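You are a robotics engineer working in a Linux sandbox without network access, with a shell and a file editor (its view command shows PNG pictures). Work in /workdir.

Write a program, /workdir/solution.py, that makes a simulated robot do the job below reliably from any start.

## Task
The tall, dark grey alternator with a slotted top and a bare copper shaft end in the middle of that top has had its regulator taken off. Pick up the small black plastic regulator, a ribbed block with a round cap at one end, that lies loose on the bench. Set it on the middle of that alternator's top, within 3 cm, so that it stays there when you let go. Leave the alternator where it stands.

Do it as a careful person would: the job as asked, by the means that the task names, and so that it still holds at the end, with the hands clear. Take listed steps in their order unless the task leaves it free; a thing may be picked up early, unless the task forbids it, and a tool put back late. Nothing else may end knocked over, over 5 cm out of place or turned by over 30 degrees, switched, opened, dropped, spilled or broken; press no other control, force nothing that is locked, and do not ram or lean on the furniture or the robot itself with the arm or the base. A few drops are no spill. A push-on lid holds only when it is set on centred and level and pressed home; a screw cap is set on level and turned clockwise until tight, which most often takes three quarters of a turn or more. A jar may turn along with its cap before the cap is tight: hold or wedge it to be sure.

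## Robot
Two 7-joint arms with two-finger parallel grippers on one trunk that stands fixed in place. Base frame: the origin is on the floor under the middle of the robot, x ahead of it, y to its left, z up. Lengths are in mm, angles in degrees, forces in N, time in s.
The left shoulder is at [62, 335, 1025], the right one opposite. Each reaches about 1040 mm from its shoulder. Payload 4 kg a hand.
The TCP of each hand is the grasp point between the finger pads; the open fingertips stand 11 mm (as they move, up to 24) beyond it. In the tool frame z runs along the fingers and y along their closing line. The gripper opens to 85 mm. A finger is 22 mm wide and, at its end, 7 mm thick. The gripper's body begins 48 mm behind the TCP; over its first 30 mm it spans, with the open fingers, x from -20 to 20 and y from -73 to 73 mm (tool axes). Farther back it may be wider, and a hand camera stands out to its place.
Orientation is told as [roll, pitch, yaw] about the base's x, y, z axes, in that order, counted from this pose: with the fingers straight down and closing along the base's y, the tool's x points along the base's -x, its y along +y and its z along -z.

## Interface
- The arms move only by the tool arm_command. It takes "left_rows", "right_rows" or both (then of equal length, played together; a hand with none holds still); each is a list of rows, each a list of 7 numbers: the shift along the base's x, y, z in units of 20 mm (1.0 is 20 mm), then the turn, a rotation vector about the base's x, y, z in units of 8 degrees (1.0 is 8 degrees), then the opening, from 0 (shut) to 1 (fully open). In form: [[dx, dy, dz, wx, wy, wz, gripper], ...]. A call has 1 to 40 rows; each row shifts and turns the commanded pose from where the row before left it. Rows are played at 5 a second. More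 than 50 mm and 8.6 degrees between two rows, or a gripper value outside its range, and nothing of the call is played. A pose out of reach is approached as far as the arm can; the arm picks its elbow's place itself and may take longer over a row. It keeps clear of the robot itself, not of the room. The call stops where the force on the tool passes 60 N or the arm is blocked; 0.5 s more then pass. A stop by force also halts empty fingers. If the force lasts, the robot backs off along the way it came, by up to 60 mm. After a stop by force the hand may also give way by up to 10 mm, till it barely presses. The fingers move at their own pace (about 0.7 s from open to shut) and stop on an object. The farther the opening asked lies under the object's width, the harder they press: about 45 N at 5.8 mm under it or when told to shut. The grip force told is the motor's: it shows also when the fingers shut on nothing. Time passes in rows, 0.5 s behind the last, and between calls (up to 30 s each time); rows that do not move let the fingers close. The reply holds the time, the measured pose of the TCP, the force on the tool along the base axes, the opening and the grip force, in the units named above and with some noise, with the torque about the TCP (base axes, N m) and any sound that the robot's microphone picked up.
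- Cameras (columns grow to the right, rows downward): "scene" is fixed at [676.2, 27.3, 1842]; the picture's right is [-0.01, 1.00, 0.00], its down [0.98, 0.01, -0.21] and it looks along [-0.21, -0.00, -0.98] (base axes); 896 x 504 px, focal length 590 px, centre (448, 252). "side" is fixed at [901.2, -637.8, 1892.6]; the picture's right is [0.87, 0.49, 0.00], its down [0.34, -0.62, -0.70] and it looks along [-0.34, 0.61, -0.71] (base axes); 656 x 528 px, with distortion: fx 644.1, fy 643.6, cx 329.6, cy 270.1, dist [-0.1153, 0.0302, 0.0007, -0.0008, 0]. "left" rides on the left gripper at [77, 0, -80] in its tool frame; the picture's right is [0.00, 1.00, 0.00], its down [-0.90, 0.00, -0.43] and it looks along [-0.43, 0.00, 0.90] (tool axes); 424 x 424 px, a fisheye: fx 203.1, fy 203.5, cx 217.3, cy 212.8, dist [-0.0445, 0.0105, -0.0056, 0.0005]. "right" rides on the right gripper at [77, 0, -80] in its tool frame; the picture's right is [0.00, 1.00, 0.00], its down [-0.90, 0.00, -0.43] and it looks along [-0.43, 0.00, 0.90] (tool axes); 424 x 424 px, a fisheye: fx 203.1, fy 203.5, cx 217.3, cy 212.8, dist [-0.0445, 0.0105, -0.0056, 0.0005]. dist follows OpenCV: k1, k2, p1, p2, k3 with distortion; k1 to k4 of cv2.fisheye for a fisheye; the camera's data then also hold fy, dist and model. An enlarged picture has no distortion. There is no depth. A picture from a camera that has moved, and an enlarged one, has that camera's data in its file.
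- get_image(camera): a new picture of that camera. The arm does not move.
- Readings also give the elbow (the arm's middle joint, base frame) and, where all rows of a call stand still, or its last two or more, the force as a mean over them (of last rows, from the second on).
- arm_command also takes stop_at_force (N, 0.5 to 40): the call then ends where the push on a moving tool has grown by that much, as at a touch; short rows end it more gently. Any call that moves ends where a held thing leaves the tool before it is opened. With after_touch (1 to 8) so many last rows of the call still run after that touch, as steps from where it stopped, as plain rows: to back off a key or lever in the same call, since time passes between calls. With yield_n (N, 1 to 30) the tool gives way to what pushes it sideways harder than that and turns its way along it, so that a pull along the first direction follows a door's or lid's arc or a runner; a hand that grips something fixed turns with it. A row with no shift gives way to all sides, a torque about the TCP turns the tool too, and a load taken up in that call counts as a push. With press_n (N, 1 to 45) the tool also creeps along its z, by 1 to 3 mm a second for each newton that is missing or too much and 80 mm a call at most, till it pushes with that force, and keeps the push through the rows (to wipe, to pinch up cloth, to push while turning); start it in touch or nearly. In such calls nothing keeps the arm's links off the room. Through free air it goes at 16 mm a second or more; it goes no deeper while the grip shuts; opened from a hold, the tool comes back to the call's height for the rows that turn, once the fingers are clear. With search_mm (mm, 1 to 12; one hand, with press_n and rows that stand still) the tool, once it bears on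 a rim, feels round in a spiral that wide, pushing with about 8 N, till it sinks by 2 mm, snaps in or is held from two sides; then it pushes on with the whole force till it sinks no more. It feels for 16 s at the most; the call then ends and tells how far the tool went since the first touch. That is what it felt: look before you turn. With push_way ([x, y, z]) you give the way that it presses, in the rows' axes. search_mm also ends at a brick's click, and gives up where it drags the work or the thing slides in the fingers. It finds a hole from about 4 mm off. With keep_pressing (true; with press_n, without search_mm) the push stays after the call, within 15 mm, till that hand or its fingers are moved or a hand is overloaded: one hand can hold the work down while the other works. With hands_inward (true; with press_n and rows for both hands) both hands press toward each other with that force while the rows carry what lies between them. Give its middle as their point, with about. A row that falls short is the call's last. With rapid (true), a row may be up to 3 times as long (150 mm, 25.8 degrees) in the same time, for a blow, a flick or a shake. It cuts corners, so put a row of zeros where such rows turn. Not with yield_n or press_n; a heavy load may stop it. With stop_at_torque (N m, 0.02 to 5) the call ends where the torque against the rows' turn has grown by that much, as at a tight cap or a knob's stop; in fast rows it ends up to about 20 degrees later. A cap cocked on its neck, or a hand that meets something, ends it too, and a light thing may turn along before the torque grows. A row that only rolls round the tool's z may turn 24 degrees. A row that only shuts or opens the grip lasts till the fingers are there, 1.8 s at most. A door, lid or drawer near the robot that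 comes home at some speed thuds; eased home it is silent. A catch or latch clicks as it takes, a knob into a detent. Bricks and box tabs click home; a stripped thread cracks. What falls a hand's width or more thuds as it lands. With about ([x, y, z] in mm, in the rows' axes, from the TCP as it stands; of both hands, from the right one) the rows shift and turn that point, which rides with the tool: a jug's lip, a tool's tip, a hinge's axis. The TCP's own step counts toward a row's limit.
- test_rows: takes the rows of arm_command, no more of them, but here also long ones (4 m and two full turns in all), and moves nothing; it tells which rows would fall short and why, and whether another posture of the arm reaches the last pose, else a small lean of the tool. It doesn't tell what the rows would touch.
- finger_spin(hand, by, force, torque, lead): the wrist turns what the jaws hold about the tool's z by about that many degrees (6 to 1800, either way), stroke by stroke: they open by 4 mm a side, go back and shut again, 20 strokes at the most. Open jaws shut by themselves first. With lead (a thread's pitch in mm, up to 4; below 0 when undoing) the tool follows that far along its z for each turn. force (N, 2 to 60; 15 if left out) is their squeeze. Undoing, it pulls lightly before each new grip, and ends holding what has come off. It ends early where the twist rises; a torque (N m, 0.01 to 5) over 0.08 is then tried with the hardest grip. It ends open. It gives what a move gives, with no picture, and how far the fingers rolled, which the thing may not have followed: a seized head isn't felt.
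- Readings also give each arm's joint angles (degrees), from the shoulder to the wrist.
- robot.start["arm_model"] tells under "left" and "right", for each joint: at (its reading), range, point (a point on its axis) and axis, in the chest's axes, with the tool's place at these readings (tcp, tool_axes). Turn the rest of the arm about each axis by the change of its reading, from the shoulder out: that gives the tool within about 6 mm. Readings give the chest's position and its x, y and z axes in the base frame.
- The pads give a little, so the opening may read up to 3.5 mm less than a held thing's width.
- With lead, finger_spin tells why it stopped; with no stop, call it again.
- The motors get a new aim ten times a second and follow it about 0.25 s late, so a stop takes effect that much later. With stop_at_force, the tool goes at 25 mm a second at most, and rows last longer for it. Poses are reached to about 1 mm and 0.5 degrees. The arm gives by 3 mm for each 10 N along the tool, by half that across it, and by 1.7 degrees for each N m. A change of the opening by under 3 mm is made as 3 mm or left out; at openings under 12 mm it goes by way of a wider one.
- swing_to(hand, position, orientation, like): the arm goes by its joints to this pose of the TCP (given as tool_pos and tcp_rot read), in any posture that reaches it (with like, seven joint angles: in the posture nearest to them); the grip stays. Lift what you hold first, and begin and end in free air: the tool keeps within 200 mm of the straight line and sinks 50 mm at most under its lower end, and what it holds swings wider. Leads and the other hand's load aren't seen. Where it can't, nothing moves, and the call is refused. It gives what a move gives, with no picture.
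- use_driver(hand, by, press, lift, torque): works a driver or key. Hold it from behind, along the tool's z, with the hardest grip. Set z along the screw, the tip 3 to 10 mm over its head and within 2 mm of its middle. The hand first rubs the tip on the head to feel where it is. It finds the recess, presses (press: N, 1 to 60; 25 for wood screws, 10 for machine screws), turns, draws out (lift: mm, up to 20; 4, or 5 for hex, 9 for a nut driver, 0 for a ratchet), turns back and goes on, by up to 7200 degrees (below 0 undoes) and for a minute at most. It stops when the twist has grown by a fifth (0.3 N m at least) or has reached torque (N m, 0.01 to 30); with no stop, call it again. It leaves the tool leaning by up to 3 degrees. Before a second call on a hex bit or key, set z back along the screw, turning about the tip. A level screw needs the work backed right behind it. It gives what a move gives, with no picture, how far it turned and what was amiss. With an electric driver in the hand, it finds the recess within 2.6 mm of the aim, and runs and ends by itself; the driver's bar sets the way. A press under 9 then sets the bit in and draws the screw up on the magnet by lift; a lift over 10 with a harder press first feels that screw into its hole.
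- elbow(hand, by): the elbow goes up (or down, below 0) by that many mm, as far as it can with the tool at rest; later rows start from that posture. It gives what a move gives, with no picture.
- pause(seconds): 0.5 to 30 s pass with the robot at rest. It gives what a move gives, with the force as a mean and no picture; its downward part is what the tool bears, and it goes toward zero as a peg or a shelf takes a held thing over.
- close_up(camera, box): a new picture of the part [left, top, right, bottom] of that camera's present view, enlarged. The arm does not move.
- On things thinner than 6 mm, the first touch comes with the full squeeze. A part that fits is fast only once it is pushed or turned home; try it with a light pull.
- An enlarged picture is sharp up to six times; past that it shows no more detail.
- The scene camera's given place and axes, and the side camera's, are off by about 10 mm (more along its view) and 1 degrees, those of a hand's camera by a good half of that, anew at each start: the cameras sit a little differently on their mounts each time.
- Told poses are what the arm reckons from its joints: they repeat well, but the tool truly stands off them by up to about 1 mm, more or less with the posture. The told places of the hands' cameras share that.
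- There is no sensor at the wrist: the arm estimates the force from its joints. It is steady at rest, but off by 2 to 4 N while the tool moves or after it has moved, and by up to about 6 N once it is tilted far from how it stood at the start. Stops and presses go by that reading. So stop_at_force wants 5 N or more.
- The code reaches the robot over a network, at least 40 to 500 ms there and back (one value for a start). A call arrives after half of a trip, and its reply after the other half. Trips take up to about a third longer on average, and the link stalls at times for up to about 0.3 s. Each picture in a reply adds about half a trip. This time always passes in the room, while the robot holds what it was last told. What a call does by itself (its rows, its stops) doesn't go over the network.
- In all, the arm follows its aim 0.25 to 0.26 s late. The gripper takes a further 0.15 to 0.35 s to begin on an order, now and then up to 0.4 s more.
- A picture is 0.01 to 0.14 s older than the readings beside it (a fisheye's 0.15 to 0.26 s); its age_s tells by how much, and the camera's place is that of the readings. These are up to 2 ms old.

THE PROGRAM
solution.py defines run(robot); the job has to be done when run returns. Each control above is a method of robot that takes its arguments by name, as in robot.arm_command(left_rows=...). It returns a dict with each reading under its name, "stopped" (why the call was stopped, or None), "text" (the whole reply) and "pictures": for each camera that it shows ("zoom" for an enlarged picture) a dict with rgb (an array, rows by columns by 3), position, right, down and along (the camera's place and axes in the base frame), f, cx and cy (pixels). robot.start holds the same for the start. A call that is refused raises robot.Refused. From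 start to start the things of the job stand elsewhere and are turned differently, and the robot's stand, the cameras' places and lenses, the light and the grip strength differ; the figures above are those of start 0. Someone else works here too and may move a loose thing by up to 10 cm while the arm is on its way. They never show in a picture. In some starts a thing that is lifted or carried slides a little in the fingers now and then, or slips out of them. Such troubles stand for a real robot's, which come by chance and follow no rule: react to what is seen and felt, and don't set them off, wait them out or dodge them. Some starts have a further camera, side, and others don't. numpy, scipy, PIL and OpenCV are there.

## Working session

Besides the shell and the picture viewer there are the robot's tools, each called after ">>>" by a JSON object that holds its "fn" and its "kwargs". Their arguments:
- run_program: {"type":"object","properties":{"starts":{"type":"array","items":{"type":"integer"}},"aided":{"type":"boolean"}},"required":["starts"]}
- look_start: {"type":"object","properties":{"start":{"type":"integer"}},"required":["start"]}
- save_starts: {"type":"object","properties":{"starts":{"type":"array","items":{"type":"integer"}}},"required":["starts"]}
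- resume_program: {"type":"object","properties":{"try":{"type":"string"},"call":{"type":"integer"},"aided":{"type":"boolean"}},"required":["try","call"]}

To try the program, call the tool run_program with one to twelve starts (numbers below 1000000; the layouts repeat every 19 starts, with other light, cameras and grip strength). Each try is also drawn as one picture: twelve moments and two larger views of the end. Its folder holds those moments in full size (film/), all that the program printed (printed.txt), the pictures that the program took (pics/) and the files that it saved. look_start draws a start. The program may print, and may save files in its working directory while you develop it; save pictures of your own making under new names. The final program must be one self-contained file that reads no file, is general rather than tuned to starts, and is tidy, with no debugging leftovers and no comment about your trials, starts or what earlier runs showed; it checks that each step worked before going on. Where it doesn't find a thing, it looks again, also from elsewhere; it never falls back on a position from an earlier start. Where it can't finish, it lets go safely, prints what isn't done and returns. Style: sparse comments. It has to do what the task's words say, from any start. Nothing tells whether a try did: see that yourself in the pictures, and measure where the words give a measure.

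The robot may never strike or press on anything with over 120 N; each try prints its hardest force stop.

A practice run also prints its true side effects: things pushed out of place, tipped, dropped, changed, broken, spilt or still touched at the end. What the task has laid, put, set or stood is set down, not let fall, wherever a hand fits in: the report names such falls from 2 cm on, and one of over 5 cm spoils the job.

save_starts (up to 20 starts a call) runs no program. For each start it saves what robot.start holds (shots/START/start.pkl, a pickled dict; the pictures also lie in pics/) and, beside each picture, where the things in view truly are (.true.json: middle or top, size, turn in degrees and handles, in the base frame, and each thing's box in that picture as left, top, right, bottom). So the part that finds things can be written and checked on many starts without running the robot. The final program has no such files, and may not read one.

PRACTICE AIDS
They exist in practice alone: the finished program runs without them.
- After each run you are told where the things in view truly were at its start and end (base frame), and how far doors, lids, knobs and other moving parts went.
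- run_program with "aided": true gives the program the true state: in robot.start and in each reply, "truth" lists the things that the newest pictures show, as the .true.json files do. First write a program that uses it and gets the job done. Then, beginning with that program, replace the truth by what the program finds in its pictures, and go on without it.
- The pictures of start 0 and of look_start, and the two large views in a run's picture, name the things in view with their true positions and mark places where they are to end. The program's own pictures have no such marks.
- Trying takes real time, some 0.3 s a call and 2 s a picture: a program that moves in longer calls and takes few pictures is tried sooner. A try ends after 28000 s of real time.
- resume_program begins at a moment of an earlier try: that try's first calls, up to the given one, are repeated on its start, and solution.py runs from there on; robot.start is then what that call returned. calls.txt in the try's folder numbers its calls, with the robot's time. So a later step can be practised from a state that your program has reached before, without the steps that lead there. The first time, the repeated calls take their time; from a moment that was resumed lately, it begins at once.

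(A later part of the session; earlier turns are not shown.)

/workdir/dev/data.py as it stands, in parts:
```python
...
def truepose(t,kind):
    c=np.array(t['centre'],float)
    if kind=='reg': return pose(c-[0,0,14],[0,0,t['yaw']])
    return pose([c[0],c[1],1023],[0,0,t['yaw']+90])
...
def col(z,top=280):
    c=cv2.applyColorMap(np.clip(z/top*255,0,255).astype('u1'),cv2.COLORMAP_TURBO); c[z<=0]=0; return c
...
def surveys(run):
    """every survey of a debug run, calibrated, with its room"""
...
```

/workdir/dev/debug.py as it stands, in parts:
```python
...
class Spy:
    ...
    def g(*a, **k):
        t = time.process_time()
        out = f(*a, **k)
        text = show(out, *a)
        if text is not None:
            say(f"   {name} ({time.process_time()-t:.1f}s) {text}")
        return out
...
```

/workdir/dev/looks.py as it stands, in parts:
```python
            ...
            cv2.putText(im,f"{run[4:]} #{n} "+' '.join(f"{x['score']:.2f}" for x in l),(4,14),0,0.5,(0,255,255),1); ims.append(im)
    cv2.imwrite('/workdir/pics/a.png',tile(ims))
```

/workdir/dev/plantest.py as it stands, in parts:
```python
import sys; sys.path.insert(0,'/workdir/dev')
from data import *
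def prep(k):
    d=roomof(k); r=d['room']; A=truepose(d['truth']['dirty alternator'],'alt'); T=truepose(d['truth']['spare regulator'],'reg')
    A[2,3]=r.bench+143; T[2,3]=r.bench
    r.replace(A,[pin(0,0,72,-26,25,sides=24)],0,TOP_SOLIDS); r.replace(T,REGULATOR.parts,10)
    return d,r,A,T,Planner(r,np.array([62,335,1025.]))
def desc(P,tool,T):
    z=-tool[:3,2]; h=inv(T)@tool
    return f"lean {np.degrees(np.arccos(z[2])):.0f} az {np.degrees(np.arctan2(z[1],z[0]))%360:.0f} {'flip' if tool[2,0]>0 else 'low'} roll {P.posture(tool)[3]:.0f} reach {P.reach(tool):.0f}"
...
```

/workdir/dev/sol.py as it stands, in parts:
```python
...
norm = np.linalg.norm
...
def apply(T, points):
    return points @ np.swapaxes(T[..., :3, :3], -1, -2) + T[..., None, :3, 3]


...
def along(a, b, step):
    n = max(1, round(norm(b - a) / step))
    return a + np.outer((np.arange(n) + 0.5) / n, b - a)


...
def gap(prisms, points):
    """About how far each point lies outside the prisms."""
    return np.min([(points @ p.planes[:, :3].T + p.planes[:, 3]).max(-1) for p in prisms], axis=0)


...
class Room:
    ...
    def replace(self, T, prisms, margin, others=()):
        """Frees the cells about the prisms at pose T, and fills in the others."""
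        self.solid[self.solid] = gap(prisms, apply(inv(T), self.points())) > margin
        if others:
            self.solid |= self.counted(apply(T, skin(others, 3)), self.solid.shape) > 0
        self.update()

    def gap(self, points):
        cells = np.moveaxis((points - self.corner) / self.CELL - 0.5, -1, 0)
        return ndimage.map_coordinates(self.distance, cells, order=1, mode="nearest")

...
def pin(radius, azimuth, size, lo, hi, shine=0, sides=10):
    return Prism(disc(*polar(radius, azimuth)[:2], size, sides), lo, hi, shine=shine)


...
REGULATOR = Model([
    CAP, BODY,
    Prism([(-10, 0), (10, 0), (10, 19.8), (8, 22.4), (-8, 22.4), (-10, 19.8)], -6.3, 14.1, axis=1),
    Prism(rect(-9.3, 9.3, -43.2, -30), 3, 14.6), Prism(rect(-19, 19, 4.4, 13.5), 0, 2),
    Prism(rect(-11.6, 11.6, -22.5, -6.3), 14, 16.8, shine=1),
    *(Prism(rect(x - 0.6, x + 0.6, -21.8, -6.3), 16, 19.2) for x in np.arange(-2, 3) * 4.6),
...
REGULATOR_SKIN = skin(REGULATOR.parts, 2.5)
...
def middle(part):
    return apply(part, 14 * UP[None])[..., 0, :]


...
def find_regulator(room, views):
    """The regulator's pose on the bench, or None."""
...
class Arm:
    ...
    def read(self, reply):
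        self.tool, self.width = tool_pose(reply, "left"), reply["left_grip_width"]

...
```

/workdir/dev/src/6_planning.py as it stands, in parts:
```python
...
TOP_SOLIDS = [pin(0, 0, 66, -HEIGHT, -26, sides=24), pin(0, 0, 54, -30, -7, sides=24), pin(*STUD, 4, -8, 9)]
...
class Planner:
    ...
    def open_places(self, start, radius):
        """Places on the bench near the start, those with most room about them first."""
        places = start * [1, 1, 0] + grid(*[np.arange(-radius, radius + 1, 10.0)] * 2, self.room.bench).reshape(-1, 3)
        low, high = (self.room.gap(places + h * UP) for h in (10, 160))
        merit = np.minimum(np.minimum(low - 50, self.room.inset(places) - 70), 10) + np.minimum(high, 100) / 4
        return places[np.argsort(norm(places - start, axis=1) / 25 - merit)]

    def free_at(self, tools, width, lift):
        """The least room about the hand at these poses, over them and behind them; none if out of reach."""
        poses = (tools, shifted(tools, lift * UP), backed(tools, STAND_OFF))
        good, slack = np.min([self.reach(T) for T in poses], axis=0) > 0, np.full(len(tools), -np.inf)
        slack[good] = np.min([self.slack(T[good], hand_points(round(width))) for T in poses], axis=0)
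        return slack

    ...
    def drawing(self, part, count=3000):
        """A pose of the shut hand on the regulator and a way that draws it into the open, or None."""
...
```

```bash
cd /workdir; python3 - <<'E'
p='dev/src/6_planning.py'
s=open(p).read()
s=s.replace('''        return places[np.argsort(norm(places - start, axis=1) / 25 - merit)]
''','''        merit -= norm(places - start, axis=1) / 25 + np.maximum(norm(places - self.shoulder, axis=1) - 720, 0) / 3
        return places[np.argsort(-merit)]
''')
open(p,'w').write(s)
E
cat > /tmp/t.py <<'E'
import sys; sys.path.insert(0,'/workdir/dev')
from plantest import *
s=surveys('013_start8')[0](1); r=s['room']; A=truepose(s['truth']['dirty alternator'],'alt'); T=find_regulator(r,s['views'])
r.replace(A,[pin(0,0,72,-26,25,sides=24)],0,TOP_SOLIDS); r.replace(T,REGULATOR.parts,10); P=Planner(r,np.array([62,335,1025.]))
cases=[(P,A,T)]
for k in ('o14','o18'):
    d,r,A,T,P=prep(k); cases.append((P,A,T))
ims=[]
for P,A,T in cases:
    o=apply(T,REGULATOR_SKIN[::4]); print(P.room.gap(o).min(), (P.open_places(middle(T),130)[:300:40]-A[:3,3])[:,:2].round().tolist())
    for place in P.open_places(middle(T),130)[:300:40]:
        way=(place-middle(T))*[1,1,0]; g=P.room.gap(o+along(np.zeros(3),way,8)[:,None]); print('  ',way.round(),g.min(1).round())
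    D=P.drawing(T); print('   draw',D and (D[0][:3,3]-middle(T),desc(P,D[0],T),D[1],P.free_at(D[0][None],0,20)))
    r=P.room; S=5; x0,y0=((A[:2,3]+[-140,-60]-r.corner[:2])/4).astype(int)
    m=r.solid[x0:x0+100,y0:y0+100,:10]; im=cv2.resize(col((m*(5+4*np.arange(1,11))).max(2),50),None,fx=S,fy=S,interpolation=0)
    for p in o: cv2.circle(im,(int(((p[1]-r.corner[1])/4-y0)*S),int(((p[0]-r.corner[0])/4-x0)*S)),1,(255,255,255),-1)
    ims.append(im)
cv2.imwrite('pics/a.png',np.hstack(ims))
E
python3 /tmp/t.py
```

```text
10.237452 [[-11.0, 163.0], [9.0, 183.0], [189.0, 263.0], [69.0, 143.0], [149.0, 233.0], [139.0, 263.0], [119.0, 223.0], [-11.0, 263.0]]
   [-130.    0.   -0.] [10.  8.  7.  6.  5.  6. 12. 20. 26. 33. 38. 38. 35. 34. 34. 28.]
   [-110.   20.   -0.] [10.  9.  8.  7.  6.  5. 10. 18. 25. 24. 23. 22. 20. 16.]
   [ 70. 100.  -0.] [11.  7.  6.  6. 10. 14. 19. 25. 29. 32. 36. 38. 41. 41. 33.]
   [-50. -20.  -0.] [10.  8.  7.  5.  3.  2.  2.]
   [30. 70. -0.] [11.  9. 10. 12. 14. 20. 22. 21. 23. 20.]
   [ 20. 100.  -0.] [11. 11. 13. 15. 17. 17. 13. 10. 10.  6.  2.  1.  0.]
   [ 0. 60. -0.] [11. 11. 13. 14. 16. 13.  8.  3.]
   [-130.  100.   -0.] [11. 10. 10.  9. 11. 13. 11.  6.  0.  0.  0.  0.  0.  0.  0.  0.  0.  0.  0.  0.  0.]
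   draw None
18.527737 [[24.0, 166.0], [44.0, 196.0], [54.0, 336.0], [24.0, 326.0], [34.0, 346.0], [84.0, 326.0], [54.0, 216.0], [34.0, 236.0]]
   [-130.  -80.   -0.] [17. 12.  5.  0.  0.  0.  0.  0.  0.  0.  0.  0.  0.  0.  4.  8. 12. 16. 21.]
   [-110.  -50.   -0.] [17. 11.  3.  0.  0.  0.  0.  0.  0.  0.  0.  0.  0.  0.  0.]
   [-100.   90.   -0.] [15.  7.  0.  0.  0.  0.  0.  0.  0.  0.  0.  0.  0.  0.  0.  0.  0.]
   [-130.   80.   -0.] [14.  7.  0.  0.  0.  0.  0.  0.  0.  0.  0.  0.  0.  0.  0.  0.  0.  0.  0.]
   [-120.  100.   -0.] [15.  7.  0.  0.  0.  0.  0.  0.  0.  0.  0.  0.  0.  0.  0.  0.  0.  0.  0.  0.]
   [-70.  80.  -0.] [15.  7.  0.  0.  0.  0.  0.  0.  0.  0.  0.  0.  0.]
   [-100.  -30.   -0.] [16. 11.  3.  0.  0.  0.  0.  0.  0.  0.  0.  0.  0.]
   [-120.  -10.   -0.] [16. 10.  2.  0.  0.  0.  0.  0.  0.  0.  0.  0.  0.  0.  0.]
   draw None
21.758497 [[11.0, 157.0], [151.0, 317.0], [191.0, 287.0], [191.0, 217.0], [171.0, 197.0], [231.0, 247.0], [191.0, 187.0], [241.0, 247.0]]
   [-130.  -30.   -0.] [22. 21. 21. 22. 22. 22. 24. 26. 28. 27. 29. 31. 34. 38. 39. 41. 43.]
   [ 10. 130.  -0.] [25. 27. 19. 13.  7.  2.  0.  0.  0.  0.  0.  0.  0.  1.  4.  8.]
   [ 50. 100.  -0.] [24. 29. 25. 22. 17. 14. 13. 15. 17. 21. 24. 28. 31. 25.]
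   [50. 30. -0.] [22. 23. 27. 31. 35. 39. 42.]
   [30. 10. -0.] [21. 21. 22. 25.]
   [90. 60. -0.] [22. 24. 27. 31. 35. 36. 39. 42. 38. 34. 31. 29. 28. 28.]
   [50.  0. -0.] [20. 17. 16. 16. 16. 17.]
   [100.  60.  -0.] [22. 23. 26. 30. 34. 38. 41. 41. 35. 31. 27. 25. 23. 23. 25.]
   draw (array([-45.59,   3.56,  38.76]), 'lean 48 az 196 low roll 80 reach 23', array([-130.,  -30.,   -0.]), array([8.93]))
```

View /workdir/pics/a.png

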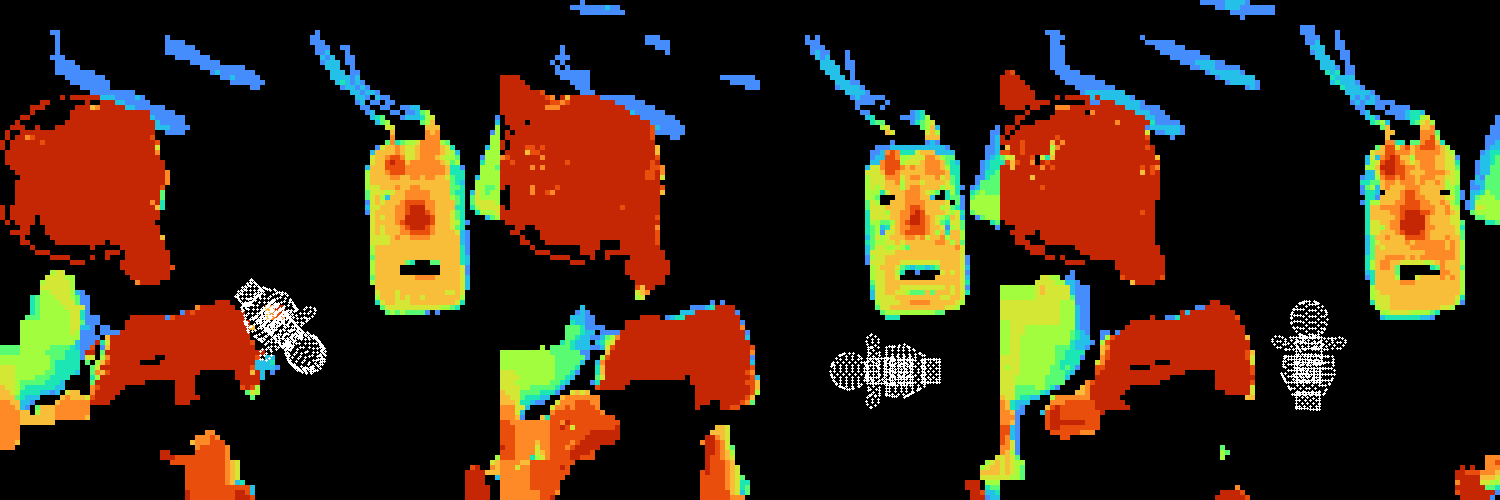

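```bash
cd /workdir && ls dev dev/src && wc -l dev/src/* && cat dev/mk.sh && cat dev/src/1_geometry.py dev/src/2_pictures.py dev/src/3_room.py
```

```text
dev:
base.py
build.py
cal.py
cal_0.pkl
cal_1.pkl
cal_7.pkl
cal_o0.pkl
cal_o14.pkl
cal_o18.pkl
cal_o8.pkl
data.py
debug.py
fu.py
g.py
inhand.py
lg.py
looks.py
mk.sh
mod.py
params.pkl
plantest.py
refine.py
room_o14.pkl
room_o18.pkl
sol.py
src
st.py
sv_013_start8.pkl
sv_015_start11.pkl
sv_015_start6.pkl
sv_015_start9.pkl
vis.py

dev/src:
1_geometry.py
2_pictures.py
3_room.py
4_models.py
5_finding.py
6_planning.py
7_job.py
  160 dev/src/1_geometry.py
  144 dev/src/2_pictures.py
  146 dev/src/3_room.py
  118 dev/src/4_models.py
  116 dev/src/5_finding.py
  227 dev/src/6_planning.py
  285 dev/src/7_job.py
 1196 total
cd /workdir; python3 dev/build.py solution.py; [ "$1" = clean ] || cat dev/debug.py >> solution.py; python3 -c "import ast;ast.parse(open('/workdir/solution.py').read())"
"""Sets the loose regulator on the middle of the dark alternator's top.

The hand camera surveys the bench. Its pictures give its own true mounting, a map of
the free space and the places of both parts. Lengths are in mm, angles in degrees.
"""
import functools
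import itertools

import cv2
import numpy as np
from scipy import ndimage
from scipy.optimize import least_squares
from scipy.spatial import ConvexHull
from scipy.spatial.transform import Rotation

rng = np.random.default_rng(0)
norm = np.linalg.norm
UP = np.array([0.0, 0.0, 1.0])


class Trouble(Exception):
    """A step did not work."""


# Geometry: a pose is a 4 x 4 matrix, or a stack of them.

def unit(v):
    return v / (norm(v, axis=-1, keepdims=True) + 1e-12)


def polar(radius, azimuth, z=0.0):
    a = np.radians(azimuth)
    return np.stack(np.broadcast_arrays(radius * np.cos(a), radius * np.sin(a), z), -1)


def pose(position=(0, 0, 0), rotvec=(0, 0, 0)):
    position, rotvec = np.broadcast_arrays(np.asarray(position, float), np.asarray(rotvec, float))
    T = np.zeros(position.shape[:-1] + (4, 4))
    T[..., :3, :3] = Rotation.from_rotvec(rotvec.copy(), degrees=True).as_matrix()
    T[..., :3, 3] = position
    T[..., 3, 3] = 1
    return T


def turn(axis, angle):
    return pose(rotvec=np.multiply.outer(angle, np.eye(3)["xyz".index(axis)]))


def frame(position, x, y, z):
    T = pose(position)
    T[:3, :3] = Rotation.from_matrix(np.column_stack([x, y, z])).as_matrix()
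    return T


def inv(T):
    return np.linalg.inv(T)


def apply(T, points):
    return points @ np.swapaxes(T[..., :3, :3], -1, -2) + T[..., None, :3, 3]


def shifted(T, by):
    return pose(by) @ T


def turn_between(A, B):
    return Rotation.from_matrix(B[..., :3, :3] @ np.swapaxes(A[..., :3, :3], -1, -2)).as_rotvec(degrees=True)


def between(A, B, share):
    """The poses that lie these shares of the way from A to B."""
    share = np.asarray(share, float)[..., None]
    T = pose(rotvec=share * turn_between(A, B)) @ A
    T[..., :3, 3] = A[:3, 3] + share * (B[:3, 3] - A[:3, 3])
    return T


def along(a, b, step):
    n = max(1, round(norm(b - a) / step))
    return a + np.outer((np.arange(n) + 0.5) / n, b - a)


class Prism:
    """A convex outline, drawn out along an axis from lo to hi."""

    def __init__(self, outline, lo, hi, axis=2, shine=0):
        self.shine = shine
        low, high = (np.insert(np.array(outline, float), axis, h, axis=1) for h in (lo, hi))
        self.corners = np.vstack([low, high])
        self.edges = [*zip(low, high), *zip(low, np.roll(low, 1, 0)), *zip(high, np.roll(high, 1, 0))]
        self.planes = np.unique(ConvexHull(self.corners).equations.round(4), axis=0)

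    def skin(self, step):
        lo, hi = self.corners.min(0), self.corners.max(0)
        axes = [np.linspace(a, b, int(np.ceil((b - a) / step)) + 1) for a, b in zip(lo, hi)]
        grid = np.stack(np.meshgrid(*axes), -1).reshape(-1, 3)
        depth = grid @ self.planes[:, :3].T + self.planes[:, 3]
        face, depth = depth.argmax(1), depth.max(1)
        faces = (grid - self.planes[face, :3] * depth[:, None])[(depth < 0.01) & (depth > -0.7 * step)]
        return thinned(np.vstack([self.corners, *(along(a, b, step) for a, b in self.edges), faces]), 0.8 * step)

    def hit(self, origin, rays):
        """How far each ray goes till it meets the prism, and the normal there."""
        slope = rays @ self.planes[:, :3].T + 1e-12
        reach = -(self.planes[:, :3] @ origin + self.planes[:, 3]) / slope
        entry = np.where(slope < 0, reach, -np.inf)
        near, far = entry.max(1), np.where(slope > 0, reach, np.inf).min(1)
        return np.where((near < far) & (near > 0), near, np.inf), self.planes[entry.argmax(1), :3]


def thinned(points, step):
    return points[np.unique(np.round(points / step), axis=0, return_index=True)[1]]


def skin(prisms, step):
    return np.vstack([p.skin(step) for p in prisms])


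def gap(prisms, points):
    """About how far each point lies outside the prisms."""
    return np.min([(points @ p.planes[:, :3].T + p.planes[:, 3]).max(-1) for p in prisms], axis=0)


def rect(a0, a1, b0, b1):
    return [(a0, b0), (a1, b0), (a1, b1), (a0, b1)]


def disc(a, b, radius, sides=16):
    return polar(radius, np.arange(sides) * 360 / sides)[:, :2] + (a, b)


# The hand, in the tool's frame.

CAMERA = frame([77, 0, -80], [0, 1, 0], [-0.9, 0, -0.43], [-0.43, 0, 0.9])
OPEN = 85.0
WRIST = np.array([0.0, 0.0, -310.0])
HAND = [Prism(rect(-20, 20, -38, 38), -105, -47), Prism(disc(0, 0, 40, 12), -280, -100),
        Prism(disc(0, 0, 48, 12), -355, -270), Prism(rect(-53, -28, -18, 18), -119, -81),
        Prism(rect(60, 98, -17, 17), -116, -76), Prism(rect(30, 70, -17, 17), -145, -100),
        Prism(rect(35, 81, -47, 47), -168, -143)]


def fingertip(width):
    """How far the fingertips stand beyond the TCP."""
    return np.sqrt(57.5 ** 2 - (width / 2 - 5.7) ** 2) - 33


def fingers(width):
    h, t = width / 2, fingertip(width)
    links = (([(h, t), (h + 8, t), (h + 9, t - 38), (h, t - 38)], 11),
             ([(h, t - 34), (h + 12, t - 32), (h + 31, t - 46), (h + 31, t - 56), (h, t - 50)], 14),
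             ([(h + 31, t - 48), (69, -72), (69, -92), (10, -84), (h, t - 46)], 20))
    return [Prism(np.multiply(outline, (side, 1)), -x, x, axis=0) for outline, x in links for side in (1, -1)]


def leaning(azimuth, lean, spin):
    """The tool with its wrist leant toward the azimuth. At spin 0 the camera is on the low side."""
    return turn("z", azimuth) @ turn("y", lean) @ turn("x", 180) @ turn("z", spin)


# Pictures

def sample(image, uv, outside=0.0):
    flat = np.ascontiguousarray(uv, "f4").reshape(-1, 2)
    rows = np.pad(flat, ((0, -len(flat) % 1024), (0, 0))).reshape(-1, 1024, 2)
    values = cv2.remap(image, rows, None, cv2.INTER_LINEAR, borderValue=(outside,) * 4)
    return values.reshape((-1,) + image.shape[2:])[:len(flat)].reshape(uv.shape[:-1] + image.shape[2:])


def blurred(image, sigma):
    return cv2.GaussianBlur(image, (0, 0), sigma)


class View:
    """A picture of the hand's camera, whole or enlarged."""

    def __init__(self, picture, width, held=None, offset=np.eye(4)):
        self.rgb = np.asarray(picture["rgb"], "f4")
        self.grey = self.rgb.mean(2)
        self.log = np.log(self.grey + 20)
        self.focal = np.array([picture["f"], picture.get("fy", picture["f"])])
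        self.centre = np.array([picture["cx"], picture["cy"]]) - 0.5
        self.bend = picture["dist"] if picture.get("model") == "fisheye" else None
        self.told = frame(*(picture[k] for k in ("position", "right", "down", "along")))
        self.tool = self.told @ inv(CAMERA)
        self.width, self.held = width, held
        self.mount(offset)

    def mount(self, offset):
        """Puts the camera that far off its told place, and masks what the hand hides."""
        self.pose = self.told @ offset
        self.eye = self.pose[:3, 3]
        v, u = np.indices(self.grey.shape)
        self.rays = (self.bearings(np.dstack([u, v])) @ self.pose[:3, :3].T).astype("f4")
        self.free = np.ones(self.grey.shape, "f4")
        if self.bend is not None:
            self.free[np.hypot(u - u.mean(), v - v.mean()) > u.mean() - 8] = 0
        self.hide(self.tool, fingers(self.width) + HAND[:1])
        if self.held is not None:
            self.hide(self.tool @ self.held, REGULATOR.parts)

    def hide(self, T, prisms):
        for prism in prisms:
            points = apply(inv(self.pose) @ T, prism.skin(8))
            points = points[unit(points)[:, 2] > 0.3]
            if len(points) > 2:
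                cv2.fillConvexPoly(self.free, cv2.convexHull(self.pixels(points).astype("i4")), 0)
        self.free = cv2.erode(self.free, np.ones((5, 5), "u1"))

    def stretch(self, angle):
        return 1 + angle ** 2 * np.polyval(self.bend[::-1], angle ** 2)

    def pixels(self, points):
        xy, z = points[..., :2], points[..., 2:]
        if self.bend is None:
            return xy / np.maximum(z, 1.0) * self.focal + self.centre
        r = np.hypot(xy[..., :1], xy[..., 1:]) + 1e-9
        angle = np.minimum(np.arctan2(r, z), 1.3)
        return xy * (angle * self.stretch(angle) / r) * self.focal + self.centre

    def project(self, points):
        return self.pixels((points - self.eye) @ self.pose[:3, :3])

    def bearings(self, uv):
        xy = (uv - self.centre) / self.focal
        if self.bend is None:
            return unit(np.insert(xy, 2, 1.0, axis=-1))
        angle = r = norm(xy, axis=-1, keepdims=True)
        for _ in range(5):
            angle = r / self.stretch(np.minimum(angle, 1.3))
        return np.concatenate([unit(xy) * np.sin(angle), np.cos(angle)], -1)

    def at(self, image, points, outside=0.0):
        return sample(image, self.project(points), outside)

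    def scale(self, point):
        """Pixels to the mm there."""
        return self.focal[0] / norm(point - self.eye)


def features(view):
    image = cv2.resize((255 * (view.grey / 255) ** 0.7).astype("u1"), None, fx=2, fy=2, interpolation=cv2.INTER_CUBIC)
    mask = cv2.resize(cv2.erode(view.free, np.ones((9, 9))), None, fx=2, fy=2).astype("u1")
    points, marks = cv2.SIFT_create(3000, contrastThreshold=0.015, enable_precise_upscale=True).detectAndCompute(image, mask)
    if len(points) < 2:
        return np.zeros((2, 3)), np.zeros((2, 128))
    return view.bearings(np.array([p.pt for p in points]) / 2 - 0.25), np.sqrt(marks / marks.sum(1, keepdims=True))


def matches(views):
    """Features seen twice: the two views' numbers and the two bearings."""
    found, pairs = [features(v) for v in views], []
    for i, j in itertools.combinations(range(len(views)), 2):
        unlike = 1 - found[i][1] @ found[j][1].T
        best, two = unlike.argmin(1), np.partition(unlike, 1, axis=1)
        good = (unlike.argmin(0)[best] == np.arange(len(best))) & (two[:, 0] < 0.6 * two[:, 1])
        a, b = found[i][0][good], found[j][0][best[good]]
        ray_a, ray_b = a @ views[i].told[:3, :3].T, b @ views[j].told[:3, :3].T
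        off_plane = (unit(np.cross(views[j].eye - views[i].eye, ray_a)) * ray_b).sum(1)
        good = (np.abs(off_plane) < 0.06) & ((ray_a * ray_b).sum(1) < 0.998)
        pairs.append((np.full(good.sum(), i), np.full(good.sum(), j), a[good], b[good]))
    return [np.concatenate(column) for column in zip(*pairs)]


def calibrate(views):
    """Finds the camera's offset on its mount, at which matched rays meet. Returns it and those points."""
    first, second, a, b = matches(views)
    if len(a) < 200:
        raise Trouble("the pictures have too little in common")
    told = np.array([v.told for v in views])

    def offsets(x):
        own = x[:6] + (x[6:].reshape(-1, 6) if len(x) > 6 else 0)
        return pose(own[..., :3], own[..., 3:])

    def rays(x):
        T = told @ offsets(x)
        return (T[first, :3, 3], np.einsum("nij,nj->ni", T[first, :3, :3], a),
                T[second, :3, 3], np.einsum("nij,nj->ni", T[second, :3, :3], b))

    def miss(x):
        p, u, q, v = rays(x)
        m, n = np.cross(q - p, u), np.cross(q - p, v)
        return views[0].focal[0] * (m * v).sum(1) / np.sqrt((m * m + n * n).sum(1))

    def weighed(x):
        e = miss(x) / 0.3
        return np.r_[np.sign(e) * np.sqrt(np.log1p(e * e)), x / spread]

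    x = np.zeros(6)
    for scale in (2.0, 0.5):
        x = least_squares(lambda y: np.r_[miss(y), y / np.repeat([20, 2], 3)], x, loss="cauchy", f_scale=scale).x
    good = np.abs(miss(x)) < 1
    first, second, a, b = first[good], second[good], a[good], b[good]
    spread = np.r_[np.repeat([6, 0.7], 3), np.tile(np.repeat([0.4, 0.06], 3), len(views))]
    x = least_squares(weighed, np.r_[x, np.zeros(6 * len(views))], ftol=1e-4).x
    for view, offset in zip(views, offsets(x)):
        view.mount(offset)
    p, u, q, v = rays(x)
    n = np.cross(u, v)
    points = p + u * ((np.cross(q - p, v) * n).sum(1) / (n * n).sum(1))[:, None]
    return offsets(x[:6]), points[norm(n, axis=1) > 0.2]


# The room

def grid(xs, ys, z):
    return np.stack(np.broadcast_arrays(xs[:, None], ys[None, :], z), -1)


def ranges(view, others, heights):
    """How far off the thing in each pixel is: the level plane at which the views agree best."""
    def mean(image, size=7):
        return cv2.blur(image, (size, size))

    def texture(v):
        without_red = np.log(v.rgb[..., 1:].mean(2) + 20)
        return blurred(without_red, 0.7) - blurred(without_red, 4)

    shape = view.grey.shape[::-1]
    drop = np.maximum(-view.rays[..., 2], 0.15)
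    slopes = cv2.resize(view.rays / drop[..., None], None, fx=0.25, fy=0.25)
    a, textures = texture(view), [texture(v) for v in others]
    noise = 0.02 ** 2
    mean_a = mean(a)
    spread_a = np.abs(mean(a * a) - mean_a ** 2) + noise
    scores = []
    for z in heights:
        best = [np.zeros_like(a)] * 3
        for other, image in zip(others, textures):
            uv = cv2.resize(other.project(view.eye + slopes * (view.eye[2] - z)).astype("f4"), shape)
            b = cv2.remap(image, uv, None, cv2.INTER_LINEAR)
            mean_b = mean(b)
            alike = (mean(a * b) - mean_a * mean_b) / np.sqrt(spread_a * (np.abs(mean(b * b) - mean_b ** 2) + noise))
            alike = mean(alike * cv2.remap(other.free, uv, None, cv2.INTER_NEAREST), 3)
            for k in range(3):
                best[k], alike = np.maximum(best[k], alike), np.minimum(best[k], alike)
        scores.append(sum(best) / 3)
    scores = np.array(scores)
    k = np.clip(scores.argmax(0), 1, len(heights) - 2)
    lo, mid, hi = (np.take_along_axis(scores, k[None] + d, 0)[0] for d in (-1, 0, 1))
    z = heights[k] + (heights[1] - heights[0]) * np.clip((hi - lo) / np.maximum(4 * mid - 2 * hi - 2 * lo, 1e-4), -0.5, 0.5)
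    return np.where((mid > 0.5) & (view.free > 0) & (drop > 0.3), (view.eye[2] - z) / drop, np.nan).astype("f4")


def agreed_ranges(views, heights):
    """Each view's ranges, where three more views bear them out."""
    found = [ranges(v, sorted(views, key=lambda o: norm(o.eye - v.eye))[1:7], heights) for v in views]
    kept = []
    for view, own in zip(views, found):
        known = np.isfinite(own)
        points = view.eye + view.rays[known] * own[known, None]
        votes = sum(np.abs(v.at(r, points, np.nan) - norm(points - v.eye, axis=1)) < 5
                    for v, r in zip(views, found) if v is not view)
        known[known] = votes >= 3
        kept.append(np.where(known, own, np.nan))
    return kept


def plain(view):
    """The pixels that look like the bare bench top: light, even and without colour."""
    grey, colour = blurred(view.grey, 0.7), blurred(view.rgb, 0.7)
    below = (view.free > 0) & (view.rays[..., 2] < -0.7)
    level = np.percentile(grey[below], 85)
    colour = colour / np.median(colour[below & (grey >= level)], axis=0)
    neutral = np.ptp(colour, axis=2) < 0.2 * colour.max(2)
    even = np.hypot(*np.gradient(np.log(grey + 25))) < 0.06
    return ((grey > 0.5 * level) & neutral & even & (view.rays[..., 2] < -0.3)) * view.free


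def bare_ranges(views, masks, bench):
    """Each view's ranges to the bench top, where it and two more see that bare."""
    found = []
    for view, mask in zip(views, masks):
        reach = (bench - view.eye[2]) / np.minimum(view.rays[..., 2], -0.3)
        votes = sum(v.at(m, view.eye + view.rays * reach[..., None]) for v, m in zip(views, masks))
        found.append(np.where((mask > 0) & (votes > 2.5), reach, np.nan).astype("f4"))
    return found


class Room:
    """The bench's height and rim, and a grid of what stands on it."""
    CELL = 4.0

    def __init__(self, views, heights):
        lowest = np.percentile(heights[heights > np.median(heights) - 200], 5)
        measured = agreed_ranges(views, np.arange(lowest - 20, lowest + 280, 4.0))
        clouds = [v.eye + v.rays * r[..., None] for v, r in zip(views, measured)]
        masks = [plain(v) for v in views]
        even = np.vstack([c[(m > 0) & np.isfinite(r)] for c, m, r in zip(clouds, masks, measured)])
        counts, edges = np.histogram(even[:, 2], np.arange(lowest - 20, lowest + 20, 0.5))
        self.bench = edges[ndimage.gaussian_filter1d(counts.astype(float), 2).argmax()] + 0.25
        bare = bare_ranges(views, masks, self.bench)

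        self.corner, shape = np.array([350, -450, self.bench + 5]), np.array([190, 290, 80])
        top = self.counted(even[np.abs(even[:, 2] - self.bench) < 2] + 7 * UP, shape).any(2)
        top &= ndimage.uniform_filter(top.astype("f4"), 7) > 0.4
        self.rim = ConvexHull(self.corner[:2] + (np.argwhere(top) + 0.5) * self.CELL).equations
        points = np.vstack([c[np.isfinite(r) & np.isnan(b)] for c, r, b in zip(clouds, measured, bare)])
        hits = self.counted(points, shape)
        hits *= ndimage.uniform_filter(hits, 3) * 27 >= 10
        # Whatever lies under a seen surface is solid, unless the views look through it.
        roof = (hits > 0) | ndimage.binary_closing(hits > 0, np.ones((7, 7, 1)))
        self.solid = np.maximum.accumulate(roof[..., ::-1], axis=2)[..., ::-1].copy()
        points = self.points()
        through = sum(v.at(np.where(np.isnan(b), r - 10, b), points, np.nan) > norm(points - v.eye, axis=1)
                      for v, r, b in zip(views, measured, bare))
        support = ndimage.maximum_filter1d(hits, 5, axis=2, origin=-2)
        self.solid[self.solid] = through < 2 + support[self.solid] / 2
        self.update()

    def counted(self, points, shape):
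        cells = np.floor((points - self.corner) / self.CELL).astype(int)
        counts = np.zeros(shape, "f4")
        np.add.at(counts, tuple(cells[((cells >= 0) & (cells < shape)).all(1)].T), 1)
        return counts

    def points(self):
        return self.corner + (np.argwhere(self.solid) + 0.5) * self.CELL

    def update(self):
        labels, _ = ndimage.label(self.solid, np.ones((3, 3, 3)))
        self.solid &= (np.bincount(labels.ravel()) >= 12)[labels]
        self.distance = (ndimage.distance_transform_edt(~self.solid) * self.CELL).astype("f4")

    def replace(self, T, prisms, margin, others=()):
        """Frees the cells about the prisms at pose T, and fills in the others."""
        self.solid[self.solid] = gap(prisms, apply(inv(T), self.points())) > margin
        if others:
            self.solid |= self.counted(apply(T, skin(others, 3)), self.solid.shape) > 0
        self.update()

    def gap(self, points):
        cells = np.moveaxis((points - self.corner) / self.CELL - 0.5, -1, 0)
        return ndimage.map_coordinates(self.distance, cells, order=1, mode="nearest")

    def inset(self, points):
        """How far inside the seen bench top the points lie."""
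        return -(points[..., :2] @ self.rim[:, :2].T + self.rim[:, 2]).max(-1)

    def tops(self):
        """The height of each column over the bench."""
        return (self.solid * (5 + self.CELL * np.arange(1, self.solid.shape[2] + 1, dtype="f4"))).max(2)

    def shows(self, view, point):
        """Whether nothing hides the point from that view."""
        sight = along(point + 35 * unit(view.eye - point), view.eye, 5)
        return view.at(view.free, point[None])[0] > 0.9 and self.gap(sight).min() > 3
```

```bash
cd /workdir && cat dev/src/4_models.py dev/src/5_finding.py
```

```text
# The two parts, and how their edges are fitted to pictures

class Model:
    """Prisms that are dark (shine 0), grey (1) or bright metal (2), before a ground of a given shine."""

    def __init__(self, parts, ground=1.6):
        self.parts, self.ground = parts, ground
        edges = [edge for part in parts for edge in part.edges]
        pieces = [along(a, b, 2.0) for a, b in edges]
        self.points = np.vstack(pieces)
        self.ways = np.repeat([unit(b - a) for a, b in edges], [len(p) for p in pieces], axis=0)

    def seen(self, eye, points):
        rays = unit(points - eye)
        depths, normals = zip(*(part.hit(eye, rays) for part in self.parts))
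        first, each = np.argmin(depths, 0), np.arange(len(rays))
        depth = np.minimum(np.array(depths)[first, each], 1e4)
        shine = np.where(depth < 1e4, np.array([part.shine for part in self.parts])[first], self.ground)
        return depth, np.array(normals)[first, each], shine

    def edges(self, T, view):
        """Visible edge points, the way across each toward its brighter side, and how sure that is."""
        eye = apply(inv(T), view.eye[None])[0]
        across = unit(np.cross(self.points - eye, self.ways))
        (d0, n0, s0), (d1, n1, s1) = (self.seen(eye, self.points + k * across) for k in (-0.1, 0.1))
        sure = np.abs(s1 - s0) > 0.5
        sharp = sure | (np.abs(d1 - d0) > 2) | ((n0 * n1).sum(1) < 0.8)
        keep = sharp & (np.abs(np.minimum(d0, d1) - norm(self.points - eye, axis=1)) < 1.5)
        keep &= view.at(view.free, apply(T, self.points)) > 0.9
        return self.points[keep], (across * np.where(s1 < s0, -1, 1)[:, None])[keep], sure[keep]

    def contrast(self, T, tries, view, reach):
        """How well the picture's light and dark agree, that far either side of the edges, for poses near T."""
        points, across, sure = self.edges(T, view)
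        if sure.sum() < 30:
            return np.zeros(tries.shape[:-2])
        pixel = 1 / view.scale(T[:3, 3])
        reach = max(reach, pixel)
        image = blurred(view.log, 0.4 * reach / pixel)
        dark, light = (view.at(image, apply(tries, (points + k * across)[sure]), np.nan) for k in (-reach, reach))
        return np.nan_to_num(np.tanh((light - dark) / 0.3)).mean(-1)

    def score(self, T, views):
        return float(np.mean([self.contrast(T, T, view, 1.0) for view in views]))

    def steps(self, T, view, coarse):
        """For each edge point: how a change of pose moves it, and the steps in brightness found across it."""
        points, across, sure = self.edges(T, view)
        scale = view.scale(T[:3, 3])
        size = max(1 / scale, 0.3 * coarse)
        line = np.arange(-7, 7.1, 0.5) * size
        probes = apply(T, points[:, None] + line[:, None] * across[:, None])
        profile = view.at(blurred(view.grey, 0.6 * size * scale), probes, np.nan) if len(points) else probes[..., 0]
        slope = np.nan_to_num(profile[:, 2:] - profile[:, :-2]) / (np.nan_to_num(profile).mean(1, keepdims=True) + 20)
        slope = np.where(sure[:, None], np.maximum(slope, 0), 0.5 * np.abs(slope))
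        a, b, c = slope[:, :-2], slope[:, 1:-1], slope[:, 2:]
        place = line[2:-2] + 0.25 * size * np.clip((c - a) / np.maximum(2 * b - a - c, 1e-6), -1, 1)
        strength = ((b > a) & (b >= c)) * b ** 2 / (b ** 2 + 0.05 ** 2) * np.where(sure, 1, 0.5)[:, None]
        moves = np.hstack([across, np.radians(np.cross(points, across))])
        return moves, place, strength, np.full(len(points), size)

    def fit(self, T, views, spread, stages=(3, 2, 1, 1)):
        """The pose near T that suits the pictures. Spread: how far T may be off, in its own axes."""
        gone, prior = np.zeros(6), np.diag(np.power(spread, -2.0))
        for coarse in stages:
            moves, place, strength, size = (np.concatenate(c) for c in zip(*(self.steps(T, v, coarse) for v in views)))
            x = np.zeros(6)
            for slack in np.geomspace(3, 1, 8):
                pull = strength * np.exp(-0.5 * ((place - (moves @ x)[:, None]) / (slack * size[:, None])) ** 2)
                aim = (pull * place).sum(1) / (pull.sum(1) + 1e-9)
                weighed = moves.T * (pull.sum(1) / (pull.sum(1) + 0.3) / (4 * size) ** 2)
                x = np.linalg.solve(weighed @ moves + prior, weighed @ aim - prior @ gone)
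            gone += x
            T = T @ pose(x[:3], x[3:])
        return T

    def search(self, T, views, spread):
        """Like fit, but from several likely poses. Returns the best one and its score."""
        off = rng.uniform(-1.5, 1.5, (1500, 6)) * spread
        tries = T @ pose(off[:, :3], off[:, 3:])
        order = np.argsort(-sum(self.contrast(T, tries, view, 2.5) for view in views))
        found = [self.fit(start, views, spread) for start in (T, *tries[order[:3]])]
        scores = [self.score(each, views) for each in found]
        best = np.argmax(np.add(scores, [0.02, 0, 0, 0]))
        return found[best], scores[best]


def pin(radius, azimuth, size, lo, hi, shine=0, sides=10):
    return Prism(disc(*polar(radius, azimuth)[:2], size, sides), lo, hi, shine=shine)


# The regulator's origin is under its middle; y points to the cap.
CAP = Prism(disc(0, 28.7, 14.5, 24), 0, 28)
BODY = Prism([(19.2, -1.2), (21.2, -15.4), (12.2, -31.5), (-12.2, -31.5), (-21.2, -15.4), (-19.2, -1.2)], 0, 15)
REGULATOR = Model([
    CAP, BODY,
    Prism([(-10, 0), (10, 0), (10, 19.8), (8, 22.4), (-8, 22.4), (-10, 19.8)], -6.3, 14.1, axis=1),
    Prism(rect(-9.3, 9.3, -43.2, -30), 3, 14.6), Prism(rect(-19, 19, 4.4, 13.5), 0, 2),
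    Prism(rect(-11.6, 11.6, -22.5, -6.3), 14, 16.8, shine=1),
    *(Prism(rect(x - 0.6, x + 0.6, -21.8, -6.3), 16, 19.2) for x in np.arange(-2, 3) * 4.6),
    *(Prism(rect(x - 1.3, x + 1.3, -1.2, 10.6), 21.5, 22.7, shine=2) for x in (-5.1, 5.1)),
    *(Prism(disc(x, 9, 5.7, 12), 0, 2, shine=2) for x in (-24, 24))])
REGULATOR_ON_DARK = Model(REGULATOR.parts, 0.3)

# The alternator's origin is on its shaft end; x points to the middle of the rectifier plate.
HEIGHT = 143.0
DIODES = [(33.2, a) for a in (17, 51, 84.5, -17, -51, -84.5)]
BOLTS = [(44.7, a) for a in (98, -32.6, -98)]
STUD = (38.2, 35)
ALTERNATOR = Model([
    pin(0, 0, 65, -120, -42, sides=32), pin(0, 0, 58.3, -50, -24.2, sides=32),
    pin(0, 0, 6.8, -3, 0, sides=12), pin(0, 0, 7.6, -20, -1.4, 2, 12),
    pin(0, 0, 13.6, -30, -23.8, 2, 16), pin(0, 0, 12, -30, -23.6, 0, 16),
    *(pin(*place, 3.7, -9.3, -8.3, 2) for place in DIODES), *(pin(*place, 3.3, -8.2, -7.2, 2) for place in BOLTS),
    *(pin(30.5, a, 5.8, -15.4, -14.4, 2) for a in (-129.5, 129.5)), *(pin(30.5, a, 2.9, -15, -14.2) for a in (-129.5, 129.5)),
    pin(*STUD, 3.3, -3, 9, 2)])


# Finding the parts

STANDING, LYING, LOOSE = np.array([[2, 2, 0.7, 0.01, 0.01, 1.5], [5, 5, 1.5, 0.5, 0.5, 8], [4, 4, 4, 6, 6, 6]])


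def peaks(score, apart, count):
    places = np.argwhere((score == ndimage.maximum_filter(score, apart)) & (score > 0))
    return places[np.argsort(-score[tuple(places.T)])[:count]]


def best_views(room, views, point, count):
    return sorted((v for v in views if room.shows(v, point)), key=lambda v: norm(v.eye - point))[:count]


def dark_with_copper(T, views):
    """Whether the top at T is darker than the bench, and its shaft redder than that top."""
    top, shaft = apply(T, polar(45, np.arange(120, 241, 4), -24)), apply(T, polar(7.5, np.arange(0, 360, 15), -6))
    dark, red = [], []
    for view in views:
        grey, copper = np.median(view.at(view.rgb, top), axis=0) + 1, view.at(view.rgb, shaft) + 1
        dark.append(grey.mean() / np.percentile(view.grey[view.free > 0], 90))
        red.append(np.percentile(copper[:, 0] / copper[:, 2], 75) * grey[2] / grey[0])
    return np.median(dark) < 0.8 and np.median(red) > 1.1


def find_alternator(room, views, last):
    """The tall round top that shows the rectifier's pattern about a copper shaft, or None."""
    near = best_views(room, views, last[:3, 3] + 20 * UP, 6) if last is not None else []
    if len(near) > 1:
        T, score = ALTERNATOR.search(last, near, STANDING)
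        if score > 0.18:
            return T
    tops = room.tops()
    radius = room.CELL * norm(np.indices((51, 51)) - 25, axis=0)
    inner, outer = radius < 50, (radius > 80) & (radius < 100)
    plateau = (cv2.filter2D((np.abs(tops - HEIGHT + 17) < 24).astype("f4"), -1, inner / inner.sum())
               - cv2.filter2D((tops > HEIGHT - 40).astype("f4"), -1, outer / outer.sum()))
    spots = np.array([polar(*place, -8) for place in DIODES + BOLTS])
    offsets = np.stack(np.meshgrid(*[np.arange(-21, 22, 3)] * 2, [-4, 0, 4]), -1).reshape(-1, 1, 3)
    found = []
    for cell in peaks(blurred(plateau, 2) - 0.3, 25, 6):
        middle = np.r_[room.corner[:2] + (cell + 0.5) * room.CELL, room.bench + HEIGHT]
        near = best_views(room, views, middle, 6)
        if len(near) < 2:
            continue
        tries = (pose(middle + offsets[:, 0])[:, None] @ turn("z", np.arange(0, 360, 5.0))).reshape(-1, 4, 4)
        points, shine = apply(tries, spots), 0
        for view in near:
            k = view.scale(middle)
            shine += np.tanh(view.at(blurred(view.log, 2.5 * k) - blurred(view.log, 6 * k), points) / 0.3).mean(1)
        T = ALTERNATOR.fit(tries[shine.argmax()], near, [4, 4, 4, 0.01, 0.01, 4], (1, 1, 1))
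        if dark_with_copper(T, near):
            found.append((ALTERNATOR.score(T, near), T))
    score, T = max(found, key=lambda f: f[0], default=(0, None))
    return T if score > 0.25 else None


REGULATOR_SKIN = skin(REGULATOR.parts, 2.5)
RESTS = [shifted(T, -apply(T, REGULATOR_SKIN)[:, 2].min() * UP) for T in (np.eye(4), turn("x", 12.5) @ turn("y", 180))]


def middle(part):
    return apply(part, 14 * UP[None])[..., 0, :]


def tilt(T):
    return np.degrees(np.arccos(np.clip(T[..., 2, 2], -1, 1)))


def fit_regulator(T, views, spread):
    """The regulator's pose near T, before a light or a dark ground, and a score that is sure from 1 on."""
    (on_light, light), (on_dark, dark) = (model.search(T, views, spread) for model in (REGULATOR, REGULATOR_ON_DARK))
    return (on_light, light / 0.4) if light / 0.4 > dark / 0.5 else (on_dark, dark / 0.5)


def footprint(T, cell, size=55):
    image = np.zeros((size, size), "u1")
    for part in REGULATOR.parts:
        if not part.shine:
            corners = apply(T, part.corners)[:, 1::-1] / cell + size // 2
            cv2.fillConvexPoly(image, cv2.convexHull(np.round(8 * corners).astype("i4")), 1, shift=3)
    return image


def regulator_guesses(room, views, count):
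    """Places and yaws at which the bench, seen from above, has a dark patch of the regulator's shape."""
    cell = 2.5
    xs, ys = np.arange(400, 1050, cell), np.arange(-400, 650, cell)
    points = grid(xs, ys, room.bench + 12)
    seen = np.array([v.at(np.where(v.free > 0, v.log - np.percentile(v.log, 90), np.nan).astype("f4"), points, np.nan)
                     for v in views])
    known = np.isfinite(seen).sum(0)
    light = np.take_along_axis(np.sort(seen, axis=0), (0.75 * known).astype(int)[None], 0)[0]
    light = cv2.morphologyEx(np.clip(np.nan_to_num(light, nan=-0.3), -0.6, 0.1), cv2.MORPH_OPEN, np.ones((5, 5)))
    poses = turn("z", np.arange(0, 360, 10.0))
    scores = []
    for T in poses:
        inner = footprint(T, cell)
        outer = cv2.dilate(inner, cv2.getStructuringElement(cv2.MORPH_ELLIPSE, (9, 9))) - inner
        inner, outer = inner / inner.sum() / 2, outer / outer.sum() / 2
        spread = cv2.filter2D(light ** 2, -1, outer + inner) - cv2.filter2D(light, -1, outer + inner) ** 2
        scores.append(cv2.filter2D(light, -1, outer - inner) / np.sqrt(np.abs(spread) + 0.1 ** 2))
    scores = np.array(scores)
    return [shifted(poses[scores[:, i, j].argmax()], [xs[i], ys[j], room.bench]) for i, j in peaks(scores.max(0), 15, count)]


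def find_regulator(room, views):
    """The regulator's pose on the bench, or None."""
    found = []
    for guess in regulator_guesses(room, views, 4):
        near = best_views(room, views, middle(guess), 4)
        for rest, yaw in itertools.product(RESTS if near else [], (0, 180)):
            found.append(REGULATOR.search(guess @ turn("z", yaw) @ rest, near, LYING))
    T, score = max(found, key=lambda f: f[1], default=(None, 0))
    return T if score > 0.4 else None
```

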